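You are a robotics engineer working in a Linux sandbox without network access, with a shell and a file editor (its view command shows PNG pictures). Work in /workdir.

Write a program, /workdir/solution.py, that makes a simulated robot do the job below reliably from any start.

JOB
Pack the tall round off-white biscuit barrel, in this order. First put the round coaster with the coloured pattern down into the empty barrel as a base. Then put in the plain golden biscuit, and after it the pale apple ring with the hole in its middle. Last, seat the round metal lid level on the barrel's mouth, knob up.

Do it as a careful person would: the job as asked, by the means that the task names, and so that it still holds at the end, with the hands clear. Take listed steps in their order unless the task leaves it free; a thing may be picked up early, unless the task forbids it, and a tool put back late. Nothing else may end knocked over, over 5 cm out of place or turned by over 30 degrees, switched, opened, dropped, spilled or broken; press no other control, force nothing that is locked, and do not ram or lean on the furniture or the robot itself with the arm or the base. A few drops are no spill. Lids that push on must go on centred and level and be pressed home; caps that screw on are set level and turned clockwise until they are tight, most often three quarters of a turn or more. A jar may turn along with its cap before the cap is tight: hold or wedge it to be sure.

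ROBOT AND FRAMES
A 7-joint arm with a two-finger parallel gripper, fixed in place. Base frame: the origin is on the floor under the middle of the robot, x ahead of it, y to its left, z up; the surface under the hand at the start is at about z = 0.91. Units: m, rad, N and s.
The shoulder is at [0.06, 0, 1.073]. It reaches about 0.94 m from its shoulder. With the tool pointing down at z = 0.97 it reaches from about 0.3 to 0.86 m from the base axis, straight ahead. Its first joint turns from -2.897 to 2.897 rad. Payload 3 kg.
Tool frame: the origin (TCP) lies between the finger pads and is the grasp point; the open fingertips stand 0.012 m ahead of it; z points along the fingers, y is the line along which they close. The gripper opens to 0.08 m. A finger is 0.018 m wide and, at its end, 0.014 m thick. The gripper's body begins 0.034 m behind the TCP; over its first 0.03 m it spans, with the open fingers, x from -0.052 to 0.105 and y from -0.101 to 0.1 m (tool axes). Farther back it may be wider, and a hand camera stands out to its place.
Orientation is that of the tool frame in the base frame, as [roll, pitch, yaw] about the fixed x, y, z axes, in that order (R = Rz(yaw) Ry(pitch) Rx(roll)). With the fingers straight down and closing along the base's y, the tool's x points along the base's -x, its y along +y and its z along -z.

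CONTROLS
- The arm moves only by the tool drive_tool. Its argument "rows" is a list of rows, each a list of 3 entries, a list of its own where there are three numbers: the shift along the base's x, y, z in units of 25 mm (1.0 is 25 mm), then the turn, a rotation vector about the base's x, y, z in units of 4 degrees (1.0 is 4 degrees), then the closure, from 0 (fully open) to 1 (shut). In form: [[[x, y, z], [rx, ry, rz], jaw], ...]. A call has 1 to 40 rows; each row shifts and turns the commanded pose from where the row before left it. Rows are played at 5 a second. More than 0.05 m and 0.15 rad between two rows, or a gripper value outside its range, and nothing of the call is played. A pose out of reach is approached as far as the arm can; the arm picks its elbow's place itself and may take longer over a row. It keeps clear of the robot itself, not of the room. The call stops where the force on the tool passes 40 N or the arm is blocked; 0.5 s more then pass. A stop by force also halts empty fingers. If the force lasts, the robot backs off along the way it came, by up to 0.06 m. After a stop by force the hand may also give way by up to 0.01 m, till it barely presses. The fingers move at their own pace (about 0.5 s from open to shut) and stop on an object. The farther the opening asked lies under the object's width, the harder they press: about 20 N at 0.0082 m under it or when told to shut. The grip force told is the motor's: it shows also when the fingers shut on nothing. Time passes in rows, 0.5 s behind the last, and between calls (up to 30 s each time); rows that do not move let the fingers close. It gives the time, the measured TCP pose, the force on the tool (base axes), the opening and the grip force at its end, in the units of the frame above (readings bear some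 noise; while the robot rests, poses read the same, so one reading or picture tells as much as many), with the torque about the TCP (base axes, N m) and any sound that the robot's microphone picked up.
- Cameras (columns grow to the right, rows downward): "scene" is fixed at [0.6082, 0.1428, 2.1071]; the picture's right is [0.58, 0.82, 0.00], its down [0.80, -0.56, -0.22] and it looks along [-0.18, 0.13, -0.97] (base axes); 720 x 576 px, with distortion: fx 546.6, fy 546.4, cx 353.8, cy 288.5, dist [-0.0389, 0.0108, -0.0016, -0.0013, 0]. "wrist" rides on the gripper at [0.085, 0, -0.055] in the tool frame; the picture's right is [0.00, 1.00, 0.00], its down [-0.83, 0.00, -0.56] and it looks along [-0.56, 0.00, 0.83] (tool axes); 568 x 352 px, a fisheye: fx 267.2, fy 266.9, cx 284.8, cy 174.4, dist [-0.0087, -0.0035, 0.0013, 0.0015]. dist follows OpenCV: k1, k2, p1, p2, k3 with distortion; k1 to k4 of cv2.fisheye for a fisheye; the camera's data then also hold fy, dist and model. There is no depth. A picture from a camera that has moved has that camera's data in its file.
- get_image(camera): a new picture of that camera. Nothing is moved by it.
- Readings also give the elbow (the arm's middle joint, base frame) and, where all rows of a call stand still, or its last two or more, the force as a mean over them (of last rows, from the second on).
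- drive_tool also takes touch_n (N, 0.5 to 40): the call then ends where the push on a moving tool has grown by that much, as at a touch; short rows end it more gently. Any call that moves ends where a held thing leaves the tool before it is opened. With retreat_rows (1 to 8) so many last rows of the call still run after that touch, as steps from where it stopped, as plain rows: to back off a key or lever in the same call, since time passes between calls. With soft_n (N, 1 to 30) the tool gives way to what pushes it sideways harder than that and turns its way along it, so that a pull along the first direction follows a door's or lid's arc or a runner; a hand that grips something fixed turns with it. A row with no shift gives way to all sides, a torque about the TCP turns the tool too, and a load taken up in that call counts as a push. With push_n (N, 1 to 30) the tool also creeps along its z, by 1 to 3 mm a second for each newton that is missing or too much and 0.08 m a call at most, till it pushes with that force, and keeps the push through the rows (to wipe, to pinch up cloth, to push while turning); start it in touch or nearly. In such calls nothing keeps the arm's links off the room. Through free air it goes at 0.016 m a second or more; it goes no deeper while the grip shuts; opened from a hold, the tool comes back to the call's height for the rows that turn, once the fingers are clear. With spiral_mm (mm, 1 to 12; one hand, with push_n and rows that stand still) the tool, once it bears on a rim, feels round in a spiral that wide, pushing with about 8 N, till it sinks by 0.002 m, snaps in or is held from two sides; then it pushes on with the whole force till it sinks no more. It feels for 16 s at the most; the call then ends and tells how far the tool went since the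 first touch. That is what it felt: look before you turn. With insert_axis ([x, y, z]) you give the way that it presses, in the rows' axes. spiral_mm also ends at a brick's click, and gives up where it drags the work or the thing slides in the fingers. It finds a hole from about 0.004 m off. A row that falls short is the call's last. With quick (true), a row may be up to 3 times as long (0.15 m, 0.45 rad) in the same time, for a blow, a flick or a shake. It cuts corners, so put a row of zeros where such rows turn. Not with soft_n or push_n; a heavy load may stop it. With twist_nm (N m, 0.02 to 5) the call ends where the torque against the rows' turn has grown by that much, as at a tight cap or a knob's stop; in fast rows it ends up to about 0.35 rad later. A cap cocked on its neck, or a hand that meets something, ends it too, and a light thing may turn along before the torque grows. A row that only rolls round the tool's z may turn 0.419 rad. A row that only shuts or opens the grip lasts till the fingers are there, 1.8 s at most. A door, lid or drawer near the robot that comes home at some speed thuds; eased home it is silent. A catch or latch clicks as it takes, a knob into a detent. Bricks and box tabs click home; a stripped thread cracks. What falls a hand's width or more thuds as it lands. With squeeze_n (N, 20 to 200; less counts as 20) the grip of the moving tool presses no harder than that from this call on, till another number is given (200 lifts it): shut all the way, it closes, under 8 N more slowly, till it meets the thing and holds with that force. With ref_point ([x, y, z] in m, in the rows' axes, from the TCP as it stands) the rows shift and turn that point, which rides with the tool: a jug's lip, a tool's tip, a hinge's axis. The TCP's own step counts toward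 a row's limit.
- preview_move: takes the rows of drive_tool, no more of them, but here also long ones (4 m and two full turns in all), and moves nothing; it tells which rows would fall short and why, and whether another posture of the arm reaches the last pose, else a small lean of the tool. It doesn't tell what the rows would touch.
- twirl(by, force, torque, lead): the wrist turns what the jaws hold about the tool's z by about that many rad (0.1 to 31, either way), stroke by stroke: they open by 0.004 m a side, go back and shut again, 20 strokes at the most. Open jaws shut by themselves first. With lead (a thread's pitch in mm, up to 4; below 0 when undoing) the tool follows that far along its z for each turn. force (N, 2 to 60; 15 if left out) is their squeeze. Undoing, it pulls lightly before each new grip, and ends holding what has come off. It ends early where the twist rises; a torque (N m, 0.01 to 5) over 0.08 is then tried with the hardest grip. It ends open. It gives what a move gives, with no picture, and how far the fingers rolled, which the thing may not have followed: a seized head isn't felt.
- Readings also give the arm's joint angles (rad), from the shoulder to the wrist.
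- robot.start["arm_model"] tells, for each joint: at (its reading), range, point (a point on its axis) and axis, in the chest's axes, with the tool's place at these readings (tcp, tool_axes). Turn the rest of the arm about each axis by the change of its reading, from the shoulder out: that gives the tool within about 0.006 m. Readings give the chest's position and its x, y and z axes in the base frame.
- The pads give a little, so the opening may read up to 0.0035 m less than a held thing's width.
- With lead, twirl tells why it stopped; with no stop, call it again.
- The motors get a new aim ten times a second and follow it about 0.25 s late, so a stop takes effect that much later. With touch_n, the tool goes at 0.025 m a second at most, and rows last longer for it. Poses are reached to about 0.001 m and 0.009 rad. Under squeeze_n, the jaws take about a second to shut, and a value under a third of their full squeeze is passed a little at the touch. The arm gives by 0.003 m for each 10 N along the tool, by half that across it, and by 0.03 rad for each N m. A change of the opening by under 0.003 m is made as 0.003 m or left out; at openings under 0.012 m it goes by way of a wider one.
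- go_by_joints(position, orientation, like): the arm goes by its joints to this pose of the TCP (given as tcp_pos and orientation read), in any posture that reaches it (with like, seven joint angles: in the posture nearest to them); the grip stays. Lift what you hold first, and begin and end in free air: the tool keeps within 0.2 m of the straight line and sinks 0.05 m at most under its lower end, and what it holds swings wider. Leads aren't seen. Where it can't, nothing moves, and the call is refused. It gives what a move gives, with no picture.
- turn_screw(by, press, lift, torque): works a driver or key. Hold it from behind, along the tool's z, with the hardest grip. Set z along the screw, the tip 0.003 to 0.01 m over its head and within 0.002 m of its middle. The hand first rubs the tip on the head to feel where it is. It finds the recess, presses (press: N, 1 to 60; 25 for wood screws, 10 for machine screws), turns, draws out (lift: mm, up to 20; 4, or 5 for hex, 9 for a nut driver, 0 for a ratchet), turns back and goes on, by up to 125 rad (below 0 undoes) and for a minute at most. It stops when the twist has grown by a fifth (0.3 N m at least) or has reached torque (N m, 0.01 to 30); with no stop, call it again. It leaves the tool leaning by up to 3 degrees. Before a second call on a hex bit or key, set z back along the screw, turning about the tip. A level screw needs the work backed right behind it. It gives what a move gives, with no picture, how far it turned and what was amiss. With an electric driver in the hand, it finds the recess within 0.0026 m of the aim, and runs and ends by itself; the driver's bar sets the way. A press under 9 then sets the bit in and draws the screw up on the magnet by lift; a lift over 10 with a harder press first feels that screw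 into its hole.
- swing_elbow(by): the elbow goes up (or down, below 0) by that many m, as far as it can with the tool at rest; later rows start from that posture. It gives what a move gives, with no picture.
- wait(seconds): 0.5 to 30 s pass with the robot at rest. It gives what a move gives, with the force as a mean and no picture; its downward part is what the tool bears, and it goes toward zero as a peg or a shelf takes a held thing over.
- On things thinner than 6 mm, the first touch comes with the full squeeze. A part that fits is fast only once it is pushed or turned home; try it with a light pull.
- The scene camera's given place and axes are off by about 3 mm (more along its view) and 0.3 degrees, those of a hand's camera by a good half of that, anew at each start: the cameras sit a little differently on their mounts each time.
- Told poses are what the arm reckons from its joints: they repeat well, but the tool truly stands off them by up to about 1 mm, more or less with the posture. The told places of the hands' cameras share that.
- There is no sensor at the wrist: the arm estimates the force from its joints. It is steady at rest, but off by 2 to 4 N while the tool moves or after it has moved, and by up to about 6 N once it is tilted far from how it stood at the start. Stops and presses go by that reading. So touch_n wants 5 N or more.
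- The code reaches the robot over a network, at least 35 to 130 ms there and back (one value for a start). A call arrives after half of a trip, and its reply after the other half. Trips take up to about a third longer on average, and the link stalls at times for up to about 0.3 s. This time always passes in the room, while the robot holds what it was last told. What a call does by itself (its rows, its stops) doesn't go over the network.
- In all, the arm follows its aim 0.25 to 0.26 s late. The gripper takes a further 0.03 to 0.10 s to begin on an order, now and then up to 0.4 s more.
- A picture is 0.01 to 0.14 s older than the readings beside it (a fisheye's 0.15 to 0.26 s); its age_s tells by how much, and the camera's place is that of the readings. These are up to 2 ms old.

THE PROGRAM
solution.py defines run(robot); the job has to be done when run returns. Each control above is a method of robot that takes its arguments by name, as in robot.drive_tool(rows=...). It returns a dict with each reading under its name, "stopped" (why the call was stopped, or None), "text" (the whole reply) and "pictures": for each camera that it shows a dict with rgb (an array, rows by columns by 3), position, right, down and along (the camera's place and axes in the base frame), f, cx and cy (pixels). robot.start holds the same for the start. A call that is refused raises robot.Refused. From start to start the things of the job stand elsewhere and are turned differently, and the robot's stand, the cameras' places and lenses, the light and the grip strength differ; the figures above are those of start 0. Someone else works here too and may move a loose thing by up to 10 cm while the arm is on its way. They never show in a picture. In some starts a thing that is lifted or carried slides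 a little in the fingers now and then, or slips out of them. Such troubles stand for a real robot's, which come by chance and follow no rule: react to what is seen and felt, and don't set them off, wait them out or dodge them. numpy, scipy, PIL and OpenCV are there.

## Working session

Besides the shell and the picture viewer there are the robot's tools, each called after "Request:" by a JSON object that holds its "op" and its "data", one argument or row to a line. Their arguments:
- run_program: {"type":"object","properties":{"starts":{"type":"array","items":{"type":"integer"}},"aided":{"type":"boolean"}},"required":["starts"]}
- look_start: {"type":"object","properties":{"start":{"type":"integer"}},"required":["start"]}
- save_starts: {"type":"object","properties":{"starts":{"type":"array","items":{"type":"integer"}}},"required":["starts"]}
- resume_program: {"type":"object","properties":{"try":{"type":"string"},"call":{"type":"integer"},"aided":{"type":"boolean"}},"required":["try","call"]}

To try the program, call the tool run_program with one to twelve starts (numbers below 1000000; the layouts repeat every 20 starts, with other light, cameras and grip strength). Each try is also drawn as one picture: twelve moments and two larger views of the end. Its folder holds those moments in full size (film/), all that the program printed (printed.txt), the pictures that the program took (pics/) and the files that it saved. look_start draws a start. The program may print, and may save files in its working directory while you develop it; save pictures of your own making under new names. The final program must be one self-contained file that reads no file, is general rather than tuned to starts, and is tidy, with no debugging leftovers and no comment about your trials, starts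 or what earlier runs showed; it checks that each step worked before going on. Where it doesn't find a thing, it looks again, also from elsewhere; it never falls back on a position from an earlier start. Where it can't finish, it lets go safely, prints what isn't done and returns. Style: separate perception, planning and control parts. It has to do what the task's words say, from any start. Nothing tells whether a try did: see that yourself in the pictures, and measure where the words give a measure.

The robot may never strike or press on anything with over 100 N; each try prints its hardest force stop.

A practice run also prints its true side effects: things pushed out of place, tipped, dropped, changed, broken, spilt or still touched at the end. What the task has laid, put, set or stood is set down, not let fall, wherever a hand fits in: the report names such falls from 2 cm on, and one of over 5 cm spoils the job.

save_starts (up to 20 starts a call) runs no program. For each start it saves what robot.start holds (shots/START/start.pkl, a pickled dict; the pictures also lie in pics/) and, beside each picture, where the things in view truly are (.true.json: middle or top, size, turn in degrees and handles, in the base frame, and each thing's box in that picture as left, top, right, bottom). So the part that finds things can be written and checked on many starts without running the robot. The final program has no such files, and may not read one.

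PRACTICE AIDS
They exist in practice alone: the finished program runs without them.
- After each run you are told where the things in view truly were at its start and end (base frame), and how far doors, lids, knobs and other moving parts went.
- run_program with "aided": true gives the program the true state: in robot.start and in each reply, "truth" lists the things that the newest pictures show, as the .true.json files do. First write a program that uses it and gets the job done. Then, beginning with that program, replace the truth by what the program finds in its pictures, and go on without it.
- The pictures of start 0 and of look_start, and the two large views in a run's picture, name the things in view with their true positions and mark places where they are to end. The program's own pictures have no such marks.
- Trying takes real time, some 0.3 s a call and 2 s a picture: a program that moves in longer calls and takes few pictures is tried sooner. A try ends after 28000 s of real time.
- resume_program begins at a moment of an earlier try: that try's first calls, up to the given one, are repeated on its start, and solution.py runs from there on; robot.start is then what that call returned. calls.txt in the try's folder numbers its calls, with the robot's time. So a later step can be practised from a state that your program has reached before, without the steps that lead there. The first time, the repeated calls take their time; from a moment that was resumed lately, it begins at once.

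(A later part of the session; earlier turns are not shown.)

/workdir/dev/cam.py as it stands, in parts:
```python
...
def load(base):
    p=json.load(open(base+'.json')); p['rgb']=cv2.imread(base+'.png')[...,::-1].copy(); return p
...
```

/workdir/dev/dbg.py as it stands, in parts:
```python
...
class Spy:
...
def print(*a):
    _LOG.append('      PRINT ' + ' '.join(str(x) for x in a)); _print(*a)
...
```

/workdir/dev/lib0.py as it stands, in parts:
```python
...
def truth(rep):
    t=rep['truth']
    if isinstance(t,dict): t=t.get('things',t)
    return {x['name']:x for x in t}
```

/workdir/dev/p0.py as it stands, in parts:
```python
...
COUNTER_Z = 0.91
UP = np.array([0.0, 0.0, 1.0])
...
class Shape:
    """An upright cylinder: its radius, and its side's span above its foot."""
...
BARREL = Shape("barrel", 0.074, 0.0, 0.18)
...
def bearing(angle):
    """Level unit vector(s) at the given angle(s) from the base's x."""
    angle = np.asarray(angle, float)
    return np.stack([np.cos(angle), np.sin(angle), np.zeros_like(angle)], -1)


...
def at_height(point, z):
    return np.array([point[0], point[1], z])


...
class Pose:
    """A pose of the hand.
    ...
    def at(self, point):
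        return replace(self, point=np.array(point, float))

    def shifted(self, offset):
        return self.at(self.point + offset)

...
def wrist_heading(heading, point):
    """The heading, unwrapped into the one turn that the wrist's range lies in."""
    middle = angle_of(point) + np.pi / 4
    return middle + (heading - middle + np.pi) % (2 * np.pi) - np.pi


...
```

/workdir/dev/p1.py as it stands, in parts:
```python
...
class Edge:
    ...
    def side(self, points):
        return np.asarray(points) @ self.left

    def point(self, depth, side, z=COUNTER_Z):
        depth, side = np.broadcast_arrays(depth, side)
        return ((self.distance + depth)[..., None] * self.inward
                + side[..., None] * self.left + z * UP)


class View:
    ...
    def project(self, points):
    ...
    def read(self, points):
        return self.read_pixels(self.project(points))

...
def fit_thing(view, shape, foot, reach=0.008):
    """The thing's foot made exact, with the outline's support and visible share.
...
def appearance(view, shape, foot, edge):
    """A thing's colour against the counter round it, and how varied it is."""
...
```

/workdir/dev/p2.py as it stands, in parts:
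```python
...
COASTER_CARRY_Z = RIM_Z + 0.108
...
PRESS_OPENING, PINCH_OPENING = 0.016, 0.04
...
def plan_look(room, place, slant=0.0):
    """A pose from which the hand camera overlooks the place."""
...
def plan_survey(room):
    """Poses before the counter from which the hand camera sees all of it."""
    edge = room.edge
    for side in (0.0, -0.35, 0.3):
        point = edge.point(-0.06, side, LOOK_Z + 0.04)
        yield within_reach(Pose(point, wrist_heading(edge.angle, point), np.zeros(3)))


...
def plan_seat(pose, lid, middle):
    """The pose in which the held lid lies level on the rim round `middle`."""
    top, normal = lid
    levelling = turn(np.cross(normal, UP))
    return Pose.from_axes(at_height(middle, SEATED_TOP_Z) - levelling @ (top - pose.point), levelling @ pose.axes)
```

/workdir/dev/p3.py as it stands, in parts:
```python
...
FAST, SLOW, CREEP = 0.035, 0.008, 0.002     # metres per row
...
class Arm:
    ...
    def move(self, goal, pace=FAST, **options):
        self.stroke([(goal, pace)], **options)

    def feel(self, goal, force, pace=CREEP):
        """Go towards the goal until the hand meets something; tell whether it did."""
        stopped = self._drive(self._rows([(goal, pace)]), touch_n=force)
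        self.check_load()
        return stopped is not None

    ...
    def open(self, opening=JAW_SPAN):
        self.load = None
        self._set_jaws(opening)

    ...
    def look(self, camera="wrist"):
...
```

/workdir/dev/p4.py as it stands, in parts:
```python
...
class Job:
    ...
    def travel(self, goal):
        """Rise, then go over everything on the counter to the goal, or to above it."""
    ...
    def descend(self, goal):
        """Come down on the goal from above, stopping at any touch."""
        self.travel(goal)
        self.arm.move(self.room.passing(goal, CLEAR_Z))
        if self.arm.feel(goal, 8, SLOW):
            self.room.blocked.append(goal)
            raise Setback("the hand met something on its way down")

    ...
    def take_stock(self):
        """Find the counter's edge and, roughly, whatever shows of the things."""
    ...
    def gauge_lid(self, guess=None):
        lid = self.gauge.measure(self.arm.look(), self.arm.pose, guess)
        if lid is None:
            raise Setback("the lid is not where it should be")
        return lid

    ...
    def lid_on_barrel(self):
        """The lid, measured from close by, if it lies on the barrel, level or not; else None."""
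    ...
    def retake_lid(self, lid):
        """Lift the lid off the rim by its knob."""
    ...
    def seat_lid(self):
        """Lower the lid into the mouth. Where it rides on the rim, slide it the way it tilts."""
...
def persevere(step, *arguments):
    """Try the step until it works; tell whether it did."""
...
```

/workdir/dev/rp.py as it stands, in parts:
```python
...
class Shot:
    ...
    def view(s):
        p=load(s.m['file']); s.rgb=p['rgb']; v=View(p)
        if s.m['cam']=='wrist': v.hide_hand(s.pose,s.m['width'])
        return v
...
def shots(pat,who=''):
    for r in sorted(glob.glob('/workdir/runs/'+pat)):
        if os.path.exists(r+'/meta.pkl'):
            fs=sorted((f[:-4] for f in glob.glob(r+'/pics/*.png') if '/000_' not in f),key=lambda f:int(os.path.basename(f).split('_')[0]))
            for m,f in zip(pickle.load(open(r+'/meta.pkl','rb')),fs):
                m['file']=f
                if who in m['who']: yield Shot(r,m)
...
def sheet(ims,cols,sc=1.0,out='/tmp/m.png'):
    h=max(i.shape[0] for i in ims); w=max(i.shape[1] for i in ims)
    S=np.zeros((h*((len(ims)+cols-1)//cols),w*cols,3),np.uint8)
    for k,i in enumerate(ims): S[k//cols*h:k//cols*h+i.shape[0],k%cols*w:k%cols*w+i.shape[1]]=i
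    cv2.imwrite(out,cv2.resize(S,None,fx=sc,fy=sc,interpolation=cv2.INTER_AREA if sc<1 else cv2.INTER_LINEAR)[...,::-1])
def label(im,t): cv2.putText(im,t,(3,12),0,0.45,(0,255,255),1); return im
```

Request:
{"op": "run_program", "data": {
  "starts": [8,7,12,14],
  "aided": true
}}

```text
start 8: the program ran to its end; ended at 22 s after 14 calls; force stops 0; side effects: none; picture: runs/030_start8/film.png
truly, at the start (base frame, m): coaster middle [0.371, 0.45, 0.913], turned 111.0 degrees; biscuit barrel middle [0.498, 0.58, 1.0], turned 149.0 degrees; biscuit middle [0.292, 0.542, 0.914], turned -107.0 degrees; apple ring middle [0.534, 0.363, 0.914], turned 69.0 degrees; biscuit barrel lid middle [0.718, 0.192, 0.934], turned -50.0 degrees
truly, at the end (base frame, m): coaster middle [0.371, 0.45, 0.913], turned 111.0 degrees; biscuit barrel middle [0.498, 0.58, 1.0], turned 149.0 degrees; biscuit middle [0.292, 0.542, 0.914], turned -107.0 degrees; apple ring middle [0.534, 0.363, 0.914], turned 69.0 degrees; biscuit barrel lid middle [0.709, 0.283, 0.934], turned -49.0 degrees; toaster middle [0.911, 0.32, 0.997], turned 45.0 degrees; toaster lever middle [0.932, 0.298, 1.031], slid to -0.0 (shut 0.0, open 0.07); top alcove drawer middle [0.694, 0.358, 0.781], slid to 0.0 (shut 0.0, open 0.4); kettle middle [0.801, 0.536, 1.024], turned 155.0 degrees; kettle base middle [0.829, 0.523, 0.921], turned 155.0 degrees
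truly, parts that move: toaster lever slides from 0 (shut) to 70 (open) mm: -0 at the start, -0 to -0 on the way, -0 at the end; kettle lid turns from 0 (shut) to 82 (open) degrees: -0 at the start, -0 to -0 on the way, -0 at the end; kettle switch turns from 0 (shut) to 14 (open) degrees: 0 at the start, 0 to 0 on the way, 0 at the end; top alcove drawer slides from 0 (shut) to 400 (open) mm: 0 at the start, 0 to 0 on the way, 0 at the end
the lid is no longer where it was

start 7: the program ran to its end; ended at 155 s after 133 calls; force stops 0; side effects: biscuit barrel lid is still touched; picture: runs/030_start7/film.png
truly, at the start (base frame, m): coaster middle [0.359, 0.521, 0.913], turned -144.0 degrees; biscuit barrel middle [0.616, 0.373, 1.0], turned -42.0 degrees; biscuit middle [0.286, 0.592, 0.914], turned -49.0 degrees; apple ring middle [0.441, 0.437, 0.914], turned -35.0 degrees; biscuit barrel lid middle [0.9, 0.095, 0.934], turned 104.0 degrees
truly, at the end (base frame, m): coaster middle [0.359, 0.521, 0.913], turned -144.0 degrees; biscuit barrel middle [0.616, 0.372, 1.0], turned -41.0 degrees; biscuit middle [0.286, 0.592, 0.914], turned -49.0 degrees; apple ring middle [0.441, 0.437, 0.914], turned -35.0 degrees; biscuit barrel lid middle [0.616, 0.371, 1.13], turned 149.0 degrees; kettle lid middle [0.932, 0.488, 1.125], turned to -0.0 degrees (shut 0.0, open 82.0); kettle middle [0.907, 0.501, 1.024], turned 155.0 degrees; lid middle [0.767, 0.718, 1.054], turned -45.0 degrees; kettle base middle [0.936, 0.487, 0.921], turned 155.0 degrees; top alcove drawer middle [0.8, 0.323, 0.781], slid to 0.0 (shut 0.0, open 0.4); lid middle [0.693, 0.792, 1.054], turned -45.0 degrees; toaster middle [1.017, 0.284, 0.997], turned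 45.0 degrees
truly, parts that move: toaster lever slides from 0 (shut) to 70 (open) mm: -0 at the start, -0 to -0 on the way, -0 at the end; kettle lid turns from 0 (shut) to 82 (open) degrees: -0 at the start, -0 to -0 on the way, -0 at the end; top alcove drawer slides from 0 (shut) to 400 (open) mm: 0 at the start, 0 to 0 on the way, 0 at the end; kettle switch turns from 0 (shut) to 14 (open) degrees: 0 at the start, 0 to 0 on the way, 0 at the end
0 0 ok rounds 1 ([0.616, 0.372, 1.106], 0) w 0.0244
1.5 0 ok rounds 1 ([0.617, 0.373, 1.106], 0) w 0.0244
1.5 90 ok rounds 1 ([0.617, 0.374, 1.106], 0) w 0.0244
1.5 180 ok rounds 1 ([0.615, 0.374, 1.106], 0) w 0.0244
1.5 270 ok rounds 1 ([0.617, 0.373, 1.106], 0) w 0.0244
3 45 ok rounds 2 ([0.616, 0.373, 1.106], 0) w 0.0248
3 135 ok rounds 3 ([0.617, 0.374, 1.106], 0) w 0.0248
3 225 ok rounds 2 ([0.617, 0.373, 1.106], 0) w 0.0248
3 315 ok rounds 2 ([0.617, 0.373, 1.106], 0) w 0.0248
6 0 ok rounds 4 ([0.617, 0.372, 1.106], 0) w 0.0248
6 100 ok rounds 4 ([0.616, 0.372, 1.106], 0) w 0.0248

start 12: the program ran to its end; ended at 21 s after 12 calls; force stops 0; side effects: none; picture: runs/030_start12/film.png
truly, at the start (base frame, m): coaster middle [0.247, 0.596, 0.913], turned 61.0 degrees; biscuit barrel middle [0.41, 0.485, 1.0], turned -121.0 degrees; biscuit middle [0.169, 0.684, 0.914], turned 24.0 degrees; apple ring middle [0.622, 0.43, 0.914], turned -115.0 degrees; biscuit barrel lid middle [0.667, 0.242, 0.934], turned 6.0 degrees
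truly, at the end (base frame, m): coaster middle [0.247, 0.596, 0.913], turned 61.0 degrees; biscuit barrel middle [0.41, 0.485, 1.0], turned -121.0 degrees; biscuit middle [0.169, 0.684, 0.914], turned 24.0 degrees; apple ring middle [0.622, 0.43, 0.914], turned -115.0 degrees; biscuit barrel lid middle [0.752, 0.208, 0.934], turned 6.0 degrees; top alcove drawer middle [0.694, 0.358, 0.781], slid to 0.0 (shut 0.0, open 0.4); toaster middle [0.911, 0.319, 0.997], turned 45.0 degrees; toaster lever middle [0.932, 0.298, 1.031], slid to -0.0 (shut 0.0, open 0.07); kettle middle [0.801, 0.536, 1.024], turned 155.0 degrees; kettle base middle [0.83, 0.523, 0.921], turned 155.0 degrees; screw-top storage jar middle [0.736, 0.679, 0.984], turned -45.0 degrees
truly, parts that move: toaster lever slides from 0 (shut) to 70 (open) mm: -0 at the start, -0 to -0 on the way, -0 at the end; kettle lid turns from 0 (shut) to 82 (open) degrees: -0 at the start, -0 to -0 on the way, -0 at the end; top alcove drawer slides from 0 (shut) to 400 (open) mm: 0 at the start, 0 to 0 on the way, 0 at the end
the lid is no longer where it was

start 14: the program ran to its end; ended at 41 s after 24 calls; force stops 0; side effects: none; picture: runs/030_start14/film.png
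truly, at the start (base frame, m): coaster middle [0.593, 0.195, 0.913], turned 28.0 degrees; biscuit barrel middle [0.745, -0.029, 1.0], turned -117.0 degrees; biscuit middle [0.591, 0.027, 0.914], turned 165.0 degrees; apple ring middle [0.604, -0.226, 0.914], turned -12.0 degrees; biscuit barrel lid middle [0.659, -0.532, 0.934], turned 47.0 degrees
truly, at the end (base frame, m): coaster middle [0.593, 0.195, 0.913], turned 28.0 degrees; biscuit barrel middle [0.745, -0.029, 1.0], turned -117.0 degrees; biscuit middle [0.591, 0.027, 0.914], turned 165.0 degrees; apple ring middle [0.604, -0.226, 0.914], turned -12.0 degrees; biscuit barrel lid middle [0.642, -0.524, 0.934], turned 45.0 degrees; toaster lever middle [0.87, -0.548, 1.031], slid to -0.0 (shut 0.0, open 0.07); toaster middle [0.87, -0.518, 0.997], turned 0.0 degrees; top alcove drawer middle [0.744, -0.338, 0.781], slid to 0.0 (shut 0.0, open 0.4); kettle lid middle [0.954, -0.314, 1.125], turned to -0.0 degrees (shut 0.0, open 82.0); kettle middle [0.945, -0.287, 1.024], turned 110.0 degrees; kettle base middle [0.956, -0.317, 0.921], turned 110.0 degrees; toaster cord middle [1.038, -0.514, 0.945]
truly, parts that move: toaster lever slides from 0 (shut) to 70 (open) mm: -0 at the start, -0 to -0 on the way, -0 at the end; kettle lid turns from 0 (shut) to 82 (open) degrees: -0 at the start, -0 to -0 on the way, -0 at the end; kettle switch turns from 0 (shut) to 14 (open) degrees: 0 at the start, 0 to 0 on the way, 0 at the end; top alcove drawer slides from 0 (shut) to 400 (open) mm: 0 at the start, 0 to 0 on the way, 0 at the end
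the lid slipped out of the fingers
```

```bash
cd /workdir/dev && cat > x8.py <<'E'

def run(robot):
    spy=Spy(robot); job=Job(spy); arm=job.arm
    def tr(name):
        return [t for t in _META[-1]['truth'].values() if t['name']==name]
    try:
        job.take_stock(); persevere(job.fetch_lid); base=job.over_mouth
        for off,ang in [(0,0),(2,90),(3,225),(4,0)]:
            job.over_mouth=base.shifted(off*.001*bearing(base.heading+np.radians(ang)))
            n=len(_META)
            try: job.seat_lid(); res='ok'
            except Setback as s: res=str(s)
            L=tr('biscuit barrel lid')
            print(off,ang,res,'rounds',len(_META)-n-1,L and (L[0]['centre'],L[0]['tilt']),'w',arm.width)
            if res=='ok': base=base.at(at_height(job.gauge_lid()[0],base.point[2]))
            arm.move(arm.pose.shifted(.03*UP),SLOW)
        job.over_mouth=base
        for off,ang in [(5,40),(15,200)]:
            seat=plan_seat(arm.pose,job.gauge_lid(),base.point+off*.001*bearing(np.radians(ang)))
            arm.move(seat.shifted(.016*UP),SLOW); arm.feel(seat,6); arm.open(); arm.move(arm.pose.shifted(.04*UP),SLOW)
            arm.look(); L=tr('biscuit barrel lid'); print('left askew',L and (L[0]['centre'],L[0]['tilt']))
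            print(persevere(job.close_barrel)); L=tr('biscuit barrel lid'); print('after',L and (L[0]['centre'],L[0]['tilt']))
            if off==5: job.retake_lid(job.lid_on_barrel())
    except Setback as s: print(s)
    finally:
        open('log.txt', 'w').write('\n'.join(_LOG) + '\n'); pickle.dump(_META, open('meta.pkl', 'wb'))
E
cat p0.py p1.py p2.py p3.py p4.py dbg.py x8.py > ../solution.py
```

```text
(no output)
```

Request:
{"op": "run_program", "data": {
  "starts": [8,12,14,4],
  "aided": true
}}

```text
start 8: the program ran to its end; ended at 147 s after 118 calls; force stops 0; side effects: none; picture: runs/031_start8/film.png
truly, at the start (base frame, m): coaster middle [0.371, 0.45, 0.913], turned 111.0 degrees; biscuit barrel middle [0.498, 0.58, 1.0], turned 149.0 degrees; biscuit middle [0.292, 0.542, 0.914], turned -107.0 degrees; apple ring middle [0.534, 0.363, 0.914], turned 69.0 degrees; biscuit barrel lid middle [0.718, 0.192, 0.934], turned -50.0 degrees
truly, at the end (base frame, m): coaster middle [0.371, 0.45, 0.913], turned 111.0 degrees; biscuit barrel middle [0.496, 0.582, 1.0], turned 149.0 degrees; biscuit middle [0.292, 0.542, 0.914], turned -107.0 degrees; apple ring middle [0.534, 0.363, 0.914], turned 69.0 degrees; biscuit barrel lid middle [0.496, 0.582, 1.106], turned -16.0 degrees; lid middle [0.661, 0.753, 1.054], turned -45.0 degrees; lid middle [0.735, 0.679, 1.054], turned -45.0 degrees; lid middle [0.587, 0.827, 1.054], turned -45.0 degrees; screw-top storage jar middle [0.661, 0.753, 0.984], turned -45.0 degrees; screw-top storage jar middle [0.735, 0.679, 0.984], turned -45.0 degrees; screw-top storage jar middle [0.587, 0.827, 0.984], turned -45.0 degrees; kettle lid middle [0.826, 0.524, 1.125],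 turned to -0.0 degrees (shut 0.0, open 82.0); kettle middle [0.801, 0.536, 1.024], turned 155.0 degrees; bread tin lid middle [0.361, 0.884, 1.007], turned -10.0 degrees; kettle switch middle [0.82, 0.634, 0.948], turned to 0.0 degrees (shut 0.0, open 14.0); bread tin middle [0.361, 0.884, 0.957], turned -10.0 degrees
truly, parts that move: toaster lever slides from 0 (shut) to 70 (open) mm: -0 at the start, -0 to -0 on the way, -0 at the end; kettle lid turns from 0 (shut) to 82 (open) degrees: -0 at the start, -0 to -0 on the way, -0 at the end; kettle switch turns from 0 (shut) to 14 (open) degrees: 0 at the start, 0 to 0 on the way, 0 at the end; top alcove drawer slides from 0 (shut) to 400 (open) mm: 0 at the start, 0 to 0 on the way, 0 at the end
0 0 ok rounds 1 ([0.498, 0.58, 1.106], 0) w 0.0248
2 90 ok rounds 1 ([0.496, 0.581, 1.106], 0) w 0.0248
3 225 ok rounds 2 ([0.497, 0.581, 1.106], 0) w 0.0248
4 0 ok rounds 3 ([0.496, 0.58, 1.106], 0) w 0.0248
left askew ([0.498, 0.582, 1.111], 4)
True
after ([0.497, 0.58, 1.106], 0)
left askew ([0.485, 0.579, 1.113], 10)
True
after ([0.496, 0.582, 1.106], 0)

start 12: the program ran to its end; ended at 145 s after 124 calls; force stops 0; side effects: none; picture: runs/031_start12/film.png
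truly, at the start (base frame, m): coaster middle [0.247, 0.596, 0.913], turned 61.0 degrees; biscuit barrel middle [0.41, 0.485, 1.0], turned -121.0 degrees; biscuit middle [0.169, 0.684, 0.914], turned 24.0 degrees; apple ring middle [0.622, 0.43, 0.914], turned -115.0 degrees; biscuit barrel lid middle [0.667, 0.242, 0.934], turned 6.0 degrees
truly, at the end (base frame, m): coaster middle [0.247, 0.596, 0.913], turned 61.0 degrees; biscuit barrel middle [0.406, 0.489, 1.0], turned -118.0 degrees; biscuit middle [0.169, 0.684, 0.914], turned 24.0 degrees; apple ring middle [0.622, 0.43, 0.914], turned -115.0 degrees; biscuit barrel lid middle [0.407, 0.488, 1.106], turned 39.0 degrees; lid middle [0.661, 0.753, 1.054], turned -45.0 degrees; lid middle [0.736, 0.679, 1.054], turned -45.0 degrees; lid middle [0.587, 0.827, 1.054], turned -45.0 degrees; screw-top storage jar middle [0.661, 0.753, 0.984], turned -45.0 degrees; screw-top storage jar middle [0.736, 0.679, 0.984], turned -45.0 degrees; bread tin lid middle [0.361, 0.884, 1.007], turned -10.0 degrees; kettle lid middle [0.826, 0.524, 1.125], turned to -0.0 degrees (shut 0.0, open 82.0); screw-top storage jar middle [0.587, 0.827, 0.984], turned -45.0 degrees; kettle middle [0.801, 0.536, 1.024], turned 155.0 degrees
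truly, parts that move: toaster lever slides from 0 (shut) to 70 (open) mm: -0 at the start, -0 to -0 on the way, -0 at the end; kettle lid turns from 0 (shut) to 82 (open) degrees: -0 at the start, -0 to -0 on the way, -0 at the end; top alcove drawer slides from 0 (shut) to 400 (open) mm: 0 at the start, 0 to 0 on the way, 0 at the end
0 0 ok rounds 1 ([0.411, 0.485, 1.106], 0) w 0.0249
2 90 ok rounds 1 ([0.41, 0.487, 1.106], 0) w 0.0251
3 225 ok rounds 2 ([0.411, 0.487, 1.106], 0) w 0.0251
4 0 ok rounds 4 ([0.408, 0.486, 1.106], 0) w 0.0251
left askew ([0.412, 0.488, 1.112], 5)
True
after ([0.409, 0.486, 1.106], 0)
left askew ([0.396, 0.484, 1.112], 9)
True
after ([0.407, 0.488, 1.106], 0)

start 14: the program ran to its end; ended at 179 s after 144 calls; force stops 0; side effects: none; picture: runs/031_start14/film.png
truly, at the start (base frame, m): coaster middle [0.593, 0.195, 0.913], turned 28.0 degrees; biscuit barrel middle [0.745, -0.029, 1.0], turned -117.0 degrees; biscuit middle [0.591, 0.027, 0.914], turned 165.0 degrees; apple ring middle [0.604, -0.226, 0.914], turned -12.0 degrees; biscuit barrel lid middle [0.659, -0.532, 0.934], turned 47.0 degrees
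truly, at the end (base frame, m): coaster middle [0.593, 0.195, 0.913], turned 28.0 degrees; biscuit barrel middle [0.746, -0.032, 1.0], turned -118.0 degrees; biscuit middle [0.591, 0.027, 0.914], turned 165.0 degrees; apple ring middle [0.604, -0.226, 0.914], turned -12.0 degrees; biscuit barrel lid middle [0.746, -0.032, 1.106], turned 66.0 degrees; lid middle [1.0, -0.035, 1.054], turned -90.0 degrees; lid middle [1.0, 0.07, 1.054], turned -90.0 degrees; lid middle [1.0, -0.14, 1.054], turned -90.0 degrees; screw-top storage jar middle [1.0, -0.035, 0.984], turned -90.0 degrees; screw-top storage jar middle [1.0, 0.07, 0.984], turned -90.0 degrees; screw-top storage jar middle [1.0, -0.14, 0.984], turned -90.0 degrees; kettle lid middle [0.954, -0.314, 1.125], turned to -0.0 degrees (shut 0.0, open 82.0); bread tin lid middle [0.88, 0.27, 1.007], turned -55.0 degrees; kettle middle [0.945, -0.287, 1.024], turned 110.0 degrees; bread tin middle [0.88, 0.27, 0.957], turned -55.0 degrees; kettle base middle [0.956, -0.317, 0.921], turned 110.0 degrees
truly, parts that move: toaster lever slides from 0 (shut) to 70 (open) mm: -0 at the start, -0 to -0 on the way, -0 at the end; kettle lid turns from 0 (shut) to 82 (open) degrees: -0 at the start, -0 to -0 on the way, -0 at the end; kettle switch turns from 0 (shut) to 14 (open) degrees: 0 at the start, 0 to 0 on the way, 0 at the end; top alcove drawer slides from 0 (shut) to 400 (open) mm: 0 at the start, 0 to 0 on the way, 0 at the end
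Setback: the lid is no longer where it was.
0 0 ok rounds 2 ([0.746, -0.03, 1.106], 0) w 0.0249
2 90 ok rounds 2 ([0.745, -0.028, 1.106], 0) w 0.0249
3 225 ok rounds 2 ([0.745, -0.03, 1.106], 0) w 0.0249
4 0 ok rounds 3 ([0.744, -0.03, 1.106], 0) w 0.0249
left askew ([0.746, -0.028, 1.111], 4)
True
after ([0.746, -0.029, 1.106], 0)
left askew ([0.734, -0.035, 1.113], 10)
True
after ([0.746, -0.032, 1.106], 0)

start 4: the program ran to its end; ended at 173 s after 130 calls; force stops 0; side effects: none; picture: runs/031_start4/film.png
truly, at the start (base frame, m): coaster middle [0.542, 0.135, 0.913], turned -40.0 degrees; biscuit barrel middle [0.657, -0.095, 1.0], turned 12.0 degrees; biscuit middle [0.611, 0.267, 0.914], turned 136.0 degrees; apple ring middle [0.699, -0.231, 0.914], turned 88.0 degrees; biscuit barrel lid middle [0.55, -0.51, 0.934], turned 97.0 degrees
truly, at the end (base frame, m): coaster middle [0.542, 0.135, 0.913], turned -40.0 degrees; biscuit barrel middle [0.658, -0.095, 1.0], turned 13.0 degrees; biscuit middle [0.611, 0.267, 0.914], turned 136.0 degrees; apple ring middle [0.699, -0.231, 0.914], turned 88.0 degrees; biscuit barrel lid middle [0.657, -0.095, 1.106], turned 180.0 degrees; lid middle [0.95, -0.14, 1.054], turned -90.0 degrees; lid middle [0.95, -0.035, 1.054], turned -90.0 degrees; kettle lid middle [0.904, -0.314, 1.125], turned to -0.0 degrees (shut 0.0, open 82.0); screw-top storage jar middle [0.95, -0.14, 0.984], turned -90.0 degrees; lid middle [0.95, 0.07, 1.054], turned -90.0 degrees; screw-top storage jar middle [0.95, -0.035, 0.984], turned -90.0 degrees; kettle middle [0.895, -0.287, 1.024], turned 110.0 degrees; screw-top storage jar middle [0.95, 0.07, 0.984], turned -90.0 degrees; kettle base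 middle [0.906, -0.317, 0.921], turned 110.0 degrees; bread tin lid middle [0.83, 0.27, 1.007], turned -55.0 degrees; top alcove drawer middle [0.694, -0.338, 0.781], slid to 0.0 (shut 0.0, open 0.4)
truly, parts that move: toaster lever slides from 0 (shut) to 70 (open) mm: -0 at the start, -0 to -0 on the way, -0 at the end; kettle lid turns from 0 (shut) to 82 (open) degrees: -0 at the start, -0 to -0 on the way, -0 at the end; top alcove drawer slides from 0 (shut) to 400 (open) mm: 0 at the start, 0 to 0 on the way, 0 at the end; kettle switch turns from 0 (shut) to 14 (open) degrees: 0 at the start, 0 to 0 on the way, 0 at the end
Setback: the lid is no longer where it was.
0 0 ok rounds 1 ([0.658, -0.095, 1.106], 0) w 0.0249
2 90 ok rounds 1 ([0.658, -0.093, 1.106], 0) w 0.0249
3 225 ok rounds 2 ([0.658, -0.095, 1.106], 0) w 0.025
4 0 ok rounds 3 ([0.657, -0.094, 1.106], 0) w 0.025
left askew ([0.659, -0.093, 1.111], 4)
True
after ([0.658, -0.095, 1.106], 0)
left askew ([0.648, -0.099, 1.112], 10)
True
after ([0.657, -0.095, 1.106], 0)
```

```bash
cd /workdir/dev && cat > x9.py <<'E'

def run(robot):
    spy=Spy(robot); job=Job(spy); arm=job.arm
    def tr(name):
        return [(t['centre'],t['tilt']) for t in _META[-1]['truth'].values() if t['name']==name]
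    try:
        job.take_stock(); room=job.room; e=room.edge; persevere(job.locate,BARREL); persevere(job.fetch_coaster)
        s=e.side(arm.load.taken_at.point)-0.03
        p=Pose(e.point(0.07,s,COASTER_CARRY_Z),wrist_heading(e.angle+np.pi/2,e.point(0.07,s)),-0.35*e.inward)
        arm.move(p.at(e.point(0.1,s,COASTER_CARRY_Z))); arm.move(p.at(e.point(0.1,s,COUNTER_Z+.11)),touch_n=10)
        arm.feel(p.at(e.point(0.1,s,COUNTER_Z+.082)),5); arm.open(.04); arm.move(arm.pose.shifted(.03*e.inward+.06*UP),SLOW)
        place=e.point(0.1,s)
        for sl in (1.7,0,-1.5):
            job.travel(plan_look(room,place,sl)); arm.look(); print(tr('coaster'))
        c=at_height(tr('coaster')[0][0],COUNTER_Z)
        for pose in plan_survey(room):
            job.travel(pose); arm.look(); arm.look('scene')
        arm.open(PRESS_OPENING)
        for h in (0,1.2,-1.2):
            p=Pose(c+.016*e.inward+.036*UP,wrist_heading(e.angle+h,c),np.zeros(3))
            try: job.descend(p); arm.look(); arm.move(p.shifted(-.017*UP),SLOW); arm.look()
            except Setback as s: print(s)
    except Setback as s: print(s)
    finally:
        open('log.txt', 'w').write('\n'.join(_LOG) + '\n'); pickle.dump(_META, open('meta.pkl', 'wb'))
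E
cat p0.py p1.py p2.py p3.py p4.py dbg.py x9.py > ../solution.py
```

```text
(no output)
```

Request:
{"op": "run_program", "data": {
  "starts": [1,22,45,73],
  "aided": true
}}

```text
start 1: the program ran to its end; ended at 149 s after 75 calls; force stops 0; side effects: none; picture: runs/032_start1/film.png
truly, at the start (base frame, m): coaster middle [0.601, 0.208, 0.913], turned 140.0 degrees; biscuit barrel middle [0.686, 0.016, 1.0], turned 7.0 degrees; biscuit middle [0.519, 0.358, 0.914], turned 14.0 degrees; apple ring middle [0.526, -0.29, 0.914], turned -136.0 degrees; biscuit barrel lid middle [0.618, -0.466, 0.934], turned -41.0 degrees
truly, at the end (base frame, m): coaster middle [0.589, 0.202, 0.913], turned 5.0 degrees; biscuit barrel middle [0.686, 0.016, 1.0], turned 7.0 degrees; biscuit middle [0.519, 0.358, 0.914], turned 14.0 degrees; apple ring middle [0.526, -0.29, 0.914], turned -136.0 degrees; biscuit barrel lid middle [0.618, -0.466, 0.934], turned -41.0 degrees; bread tin middle [0.83, 0.37, 0.957], turned -55.0 degrees; bread tin lid middle [0.83, 0.37, 1.007], turned -55.0 degrees; bowl middle [0.61, 0.5, 0.958], turned 0.0 degrees; screw-top storage jar middle [0.95, 0.17, 0.984], turned -90.0 degrees; cookery book middle [0.81, 0.58, 1.02], turned 0.0 degrees; cookery book middle [0.765, 0.607, 1.032], turned 0.0 degrees
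truly, parts that move: kettle lid turns from 0 (shut) to 82 (open) degrees: -0 at the start, -0 to -0 on the way, -0 at the end; corner cupboard door turns from 0 (shut) to 82 (open) degrees: 0 at the start, 0 to 0 on the way, 0 at the end
[([0.589, 0.202, 0.913], 180)]
[([0.589, 0.202, 0.913], 180)]
[([0.589, 0.202, 0.913], 180)]

start 22: the program ran to its end; ended at 138 s after 75 calls; force stops 0; side effects: none; picture: runs/032_start22/film.png
truly, at the start (base frame, m): coaster middle [0.267, 0.5, 0.913], turned 137.0 degrees; biscuit barrel middle [0.455, 0.37, 1.0], turned -48.0 degrees; biscuit middle [0.199, 0.59, 0.914], turned -45.0 degrees; apple ring middle [0.515, 0.218, 0.914], turned 45.0 degrees; biscuit barrel lid middle [0.71, 0.129, 0.934], turned -46.0 degrees
truly, at the end (base frame, m): coaster middle [0.298, 0.523, 0.913], turned 106.0 degrees; biscuit barrel middle [0.455, 0.37, 1.0], turned -48.0 degrees; biscuit middle [0.199, 0.59, 0.914], turned -45.0 degrees; apple ring middle [0.515, 0.218, 0.914], turned 45.0 degrees; biscuit barrel lid middle [0.71, 0.129, 0.934], turned -46.0 degrees; bowl middle [0.148, 0.714, 0.958], turned 45.0 degrees; bread tin middle [0.396, 0.778, 0.957], turned -10.0 degrees; bread tin lid middle [0.396, 0.778, 1.007], turned -10.0 degrees; spotted tray middle [0.066, 0.867, 1.055], turned 45.0 degrees; corner cupboard door middle [0.173, 0.547, 0.511], turned to 0.0 degrees (shut 0.0, open 82.0)
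truly, parts that move: kettle lid turns from 0 (shut) to 82 (open) degrees: -0 at the start, -0 to -0 on the way, -0 at the end; corner cupboard door turns from 0 (shut) to 82 (open) degrees: 0 at the start, 0 to 0 on the way, 0 at the end
[([0.298, 0.523, 0.913], 180)]
[([0.298, 0.523, 0.913], 180)]
[([0.298, 0.523, 0.913], 180)]

start 45: the program ran to its end; ended at 142 s after 75 calls; force stops 0; side effects: none; picture: runs/032_start45/film.png
truly, at the start (base frame, m): coaster middle [0.301, 0.557, 0.913], turned 148.0 degrees; biscuit barrel middle [0.501, 0.49, 1.0], turned -84.0 degrees; biscuit middle [0.238, 0.65, 0.914], turned -46.0 degrees; apple ring middle [0.528, 0.283, 0.914], turned -90.0 degrees; biscuit barrel lid middle [0.772, 0.154, 0.934], turned -155.0 degrees
truly, at the end (base frame, m): coaster middle [0.323, 0.572, 0.913], turned 86.0 degrees; biscuit barrel middle [0.505, 0.492, 1.0], turned -86.0 degrees; biscuit middle [0.238, 0.65, 0.914], turned -46.0 degrees; apple ring middle [0.528, 0.283, 0.914], turned -90.0 degrees; biscuit barrel lid middle [0.772, 0.154, 0.934], turned -155.0 degrees; bread tin middle [0.396, 0.848, 0.957], turned -10.0 degrees; bowl middle [0.149, 0.785, 0.958], turned 45.0 degrees; bread tin lid middle [0.396, 0.848, 1.007], turned -10.0 degrees; screw-top storage jar middle [0.622, 0.792, 0.984], turned -45.0 degrees; lid middle [0.622, 0.792, 1.054], turned -45.0 degrees; screw-top storage jar middle [0.697, 0.718, 0.984], turned -45.0 degrees; lid middle [0.697, 0.718, 1.054], turned -45.0 degrees; cookery book middle [0.234, 0.983, 1.02], turned 45.0 degrees; cookery book middle [0.183, 0.97, 1.032], turned 45.0 degrees; screw-top storage jar middle [0.771, 0.643, 0.984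], turned -45.0 degrees; corner cupboard door middle [0.174, 0.618, 0.511], turned to 0.0 degrees (shut 0.0, open 82.0)
truly, parts that move: kettle lid turns from 0 (shut) to 82 (open) degrees: -0 at the start, -0 to -0 on the way, -0 at the end; corner cupboard door turns from 0 (shut) to 82 (open) degrees: 0 at the start, 0 to 0 on the way, 0 at the end
[([0.323, 0.572, 0.913], 180)]
[([0.323, 0.572, 0.913], 180)]
[([0.323, 0.572, 0.913], 180)]

start 73: the program ran to its end; ended at 144 s after 75 calls; force stops 0; side effects: none; picture: runs/032_start73/film.png
truly, at the start (base frame, m): coaster middle [0.595, 0.228, 0.913], turned 10.0 degrees; biscuit barrel middle [0.716, 0.048, 1.0], turned -135.0 degrees; biscuit middle [0.579, 0.374, 0.914], turned -4.0 degrees; apple ring middle [0.734, -0.139, 0.914], turned 106.0 degrees; biscuit barrel lid middle [0.681, -0.294, 0.934], turned -170.0 degrees
truly, at the end (base frame, m): coaster middle [0.711, 0.216, 0.913], turned 134.0 degrees; biscuit barrel middle [0.722, 0.043, 1.0], turned -137.0 degrees; biscuit middle [0.579, 0.374, 0.914], turned -4.0 degrees; apple ring middle [0.734, -0.139, 0.914], turned 106.0 degrees; biscuit barrel lid middle [0.681, -0.294, 0.934], turned -170.0 degrees; bread tin middle [0.88, 0.37, 0.957], turned -55.0 degrees; bowl middle [0.66, 0.5, 0.958], turned 0.0 degrees; bread tin lid middle [0.88, 0.37, 1.007], turned -55.0 degrees; screw-top storage jar middle [1.0, 0.17, 0.984], turned -90.0 degrees; cookery book middle [0.86, 0.58, 1.02], turned 0.0 degrees; cookery book middle [0.815, 0.607, 1.032], turned 0.0 degrees
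truly, parts that move: kettle lid turns from 0 (shut) to 82 (open) degrees: -0 at the start, -0 to -0 on the way, -0 at the end; corner cupboard door turns from 0 (shut) to 82 (open) degrees: 0 at the start, 0 to 0 on the way, 0 at the end
[([0.639, 0.221, 0.913], 180)]
[([0.639, 0.221, 0.913], 180)]
[([0.639, 0.221, 0.913], 180)]
```

```bash
cd /workdir/dev && cat > t34.py <<'E'
exec(open('rp.py').read())
ims=[]
for s in shots('032*'):
    t=s.truth.get('coaster')
    if not t or t['tilt']!=180: continue
    v=s.view(); f=at_height(t['centre'],.91)
    sh=Shape('back',.046,0,.006)
    g,sup,seen=fit_thing(v,sh,f); c,var,core=appearance(v,sh,g,s.edge)
    print(s.tag,s.m['cam'][0],'z%.2f'%s.pose.point[2],(g-f)[:2]*1000,'%.2f %.2f'%(sup,seen),c,'%.2f %.2f'%(var,core))
    if 'start22' in s.tag or 'start73' in s.tag:
        u=np.clip(v.project(f).astype(int),[100,80],np.array(s.rgb.shape[1::-1])-[100,80]); ims.append(label(s.rgb[u[1]-80:u[1]+80,u[0]-100:u[0]+100].copy(),s.tag[4:]))
sheet(ims,7,1.2)
E
python3 t34.py
```

```text
032_start1#38 w z1.23 [-0.02   2.228] 0.99 1.00 [-0.461  0.242  0.481] 0.05 0.03
032_start1#40 w z1.23 [-0.749  2.57 ] 0.99 1.00 [-0.46   0.245  0.485] 0.05 0.00
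032_start1#42 w z1.23 [0.136 0.164] 0.99 1.00 [-0.487  0.247  0.488] 0.04 0.02
032_start1#45 w z1.27 [3.816 3.758] 0.99 1.00 [-0.475  0.242  0.481] 0.04 0.03
032_start1#46 s z1.27 [ 1.371 -1.638] 0.99 1.00 [-0.495  0.247  0.493] 0.04 0.01
032_start1#48 w z1.27 [5.747 6.392] 0.99 1.00 [-0.486  0.235  0.475] 0.04 0.05
032_start1#49 s z1.27 [ 1.387 -1.878] 0.99 1.00 [-0.494  0.247  0.49 ] 0.02 0.01
032_start1#51 w z1.27 [ 2.718 -0.135] 0.99 1.00 [-0.443  0.249  0.486] 0.04 0.03
032_start1#52 s z1.27 [ 1.402 -1.906] 0.99 1.00 [-0.463  0.249  0.494] 0.03 0.01
032_start1#57 w z0.94 [-0.404  1.554] 0.99 0.78 [-0.591  0.24   0.477] 0.06 0.03
032_start1#59 w z0.93 [0.19  1.368] 0.99 0.75 [-0.574  0.239  0.482] 0.06 0.13
032_start1#65 w z0.95 [-0.979  1.686] 0.99 0.75 [-0.567  0.24   0.485] 0.05 0.07
032_start1#67 w z0.93 [-0.874  1.6  ] 0.99 0.70 [-0.6    0.238  0.478] 0.06 nan
032_start1#73 w z0.94 [0.006 0.549] 0.99 0.75 [-0.587  0.244  0.496] 0.08 0.03
032_start1#75 w z0.93 [0.242 0.227] 0.99 0.71 [-0.611  0.24   0.487] 0.11 nan
032_start22#38 w z1.23 [0.141 0.504] 0.99 1.00 [-0.487  0.253  0.498] 0.06 0.01
032_start22#40 w z1.23 [-0.4    2.224] 0.99 1.00 [-0.466  0.257  0.504] 0.06 0.01
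032_start22#42 w z1.23 [0.192 2.136] 0.99 1.00 [-0.496  0.253  0.494] 0.06 0.01
032_start22#45 w z1.27 [-1.702  3.178] 0.99 1.00 [-0.517  0.253  0.494] 0.05 0.01
032_start22#46 s z1.27 [ 0.972 -7.889] 0.99 1.00 [-0.533  0.257  0.501] 0.05 0.01
032_start22#48 w z1.27 [2.571 2.254] 0.67 1.00 [-0.482  0.259  0.504] 0.03 0.04
032_start22#49 s z1.27 [ 1.169 -7.612] 0.86 1.00 [-0.493  0.265  0.515] 0.02 0.01
032_start22#51 w z1.27 [1.518 3.294] 0.99 1.00 [-0.465  0.264  0.514] 0.02 0.02
032_start22#52 s z1.27 [ 1.061 -7.72 ] 0.89 1.00 [-0.482  0.265  0.513] 0.02 0.03
032_start22#57 w z0.95 [-1.377  1.083] 0.97 0.80 [-0.674  0.234  0.467] 0.07 0.03
032_start22#59 w z0.93 [-1.667  1.255] 0.98 0.77 [-0.678  0.233  0.47 ] 0.09 0.17
032_start22#65 w z0.95 [-1.468 -0.496] 0.99 0.75 [-0.705  0.24   0.477] 0.09 0.09
032_start22#67 w z0.93 [-1.426 -0.476] 0.99 0.70 [-0.719  0.233  0.471] 0.08 nan
032_start22#73 w z0.95 [0.758 2.132] 0.99 0.74 [-0.671  0.238  0.478] 0.07 0.06
032_start22#75 w z0.93 [0.882 2.081] 0.99 0.71 [-0.654  0.233  0.478] 0.08 nan
032_start45#38 w z1.23 [-2.895  1.418] 0.99 1.00 [-0.475  0.249  0.485] 0.05 0.03
032_start45#40 w z1.23 [-0.035  2.972] 0.99 1.00 [-0.45   0.251  0.489] 0.05 0.02
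032_start45#42 w z1.23 [1.659 0.284] 0.99 1.00 [-0.434  0.251  0.487] 0.05 0.01
032_start45#45 w z1.27 [-1.05   5.467] 0.99 1.00 [-0.446  0.247  0.481] 0.04 0.00
032_start45#46 s z1.27 [-2.84  -2.907] 0.99 1.00 [-0.468  0.25   0.49 ] 0.02 0.02
032_start45#48 w z1.27 [1.941 4.848] 0.64 1.00 [-0.467  0.252  0.479] 0.04 0.01
032_start45#49 s z1.27 [-2.821 -2.92 ] 0.99 1.00 [-0.468  0.254  0.493] 0.02 0.02
032_start45#51 w z1.27 [-0.502  2.503] 0.66 1.00 [-0.448  0.253  0.49 ] 0.03 0.00
032_start45#52 s z1.27 [-2.848 -2.893] 0.99 1.00 [-0.455  0.255  0.494] 0.03 0.02
032_start45#57 w z0.95 [0.362 2.432] 0.98 0.80 [-0.559  0.248  0.484] 0.05 0.01
032_start45#59 w z0.93 [0.531 2.521] 0.99 0.76 [-0.548  0.245  0.476] 0.04 0.13
032_start45#65 w z0.95 [-2.845  2.074] 0.99 0.75 [-0.557  0.246  0.48 ] 0.04 0.10
032_start45#67 w z0.93 [-2.243  1.988] 0.99 0.70 [-0.59   0.246  0.478] 0.06 nan
032_start45#73 w z0.94 [ 2.105 -0.438] 0.99 0.76 [-0.567  0.241  0.474] 0.08 0.03
032_start45#75 w z0.93 [ 2.17  -0.356] 0.99 0.71 [-0.549  0.237  0.468] 0.12 nan
032_start73#38 w z1.23 [0.796 2.703] 0.99 1.00 [-0.488  0.25   0.484] 0.04 0.01
032_start73#40 w z1.23 [3.629 0.955] 0.99 1.00 [-0.491  0.255  0.493] 0.04 0.04
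032_start73#42 w z1.23 [ 1.666 -0.959] 0.99 1.00 [-0.502  0.256  0.497] 0.03 0.01
032_start73#45 w z1.27 [4.302 2.006] 0.99 1.00 [-0.489  0.251  0.489] 0.03 0.03
032_start73#46 s z1.27 [-0.723  3.062] 0.99 1.00 [-0.494  0.253  0.491] 0.03 0.02
032_start73#48 w z1.27 [3.354 4.199] 0.99 1.00 [-0.459  0.245  0.479] 0.06 0.03
032_start73#49 s z1.27 [-0.782  2.999] 0.99 1.00 [-0.466  0.248  0.487] 0.05 0.02
032_start73#51 w z1.27 [4.352 1.325] 0.99 1.00 [-0.466  0.253  0.491] 0.04 0.04
032_start73#52 s z1.27 [-0.731  3.087] 0.99 1.00 [-0.485  0.253  0.498] 0.03 0.02
032_start73#57 w z0.94 [4.512 0.596] 1.00 0.17 [-0.832  0.27   0.562] 0.10 0.11
032_start73#59 w z0.93 [-2.939  1.199] 0.99 0.17 [-1.064  0.296  0.622] 0.04 0.04
032_start73#65 w z0.95 [1.739 2.405] 0.99 0.70 [-0.535  0.254  0.52 ] 0.03 0.01
032_start73#67 w z0.93 [1.916 2.227] 0.99 0.60 [-0.573  0.253  0.511] 0.05 0.03
032_start73#73 w z0.95 [ 3.447 -1.221] 0.99 0.73 [-0.49   0.246  0.509] 0.05 0.04
032_start73#75 w z0.93 [ 4.268 -1.411] 0.99 0.56 [-0.57   0.241  0.499] 0.06 0.03
```

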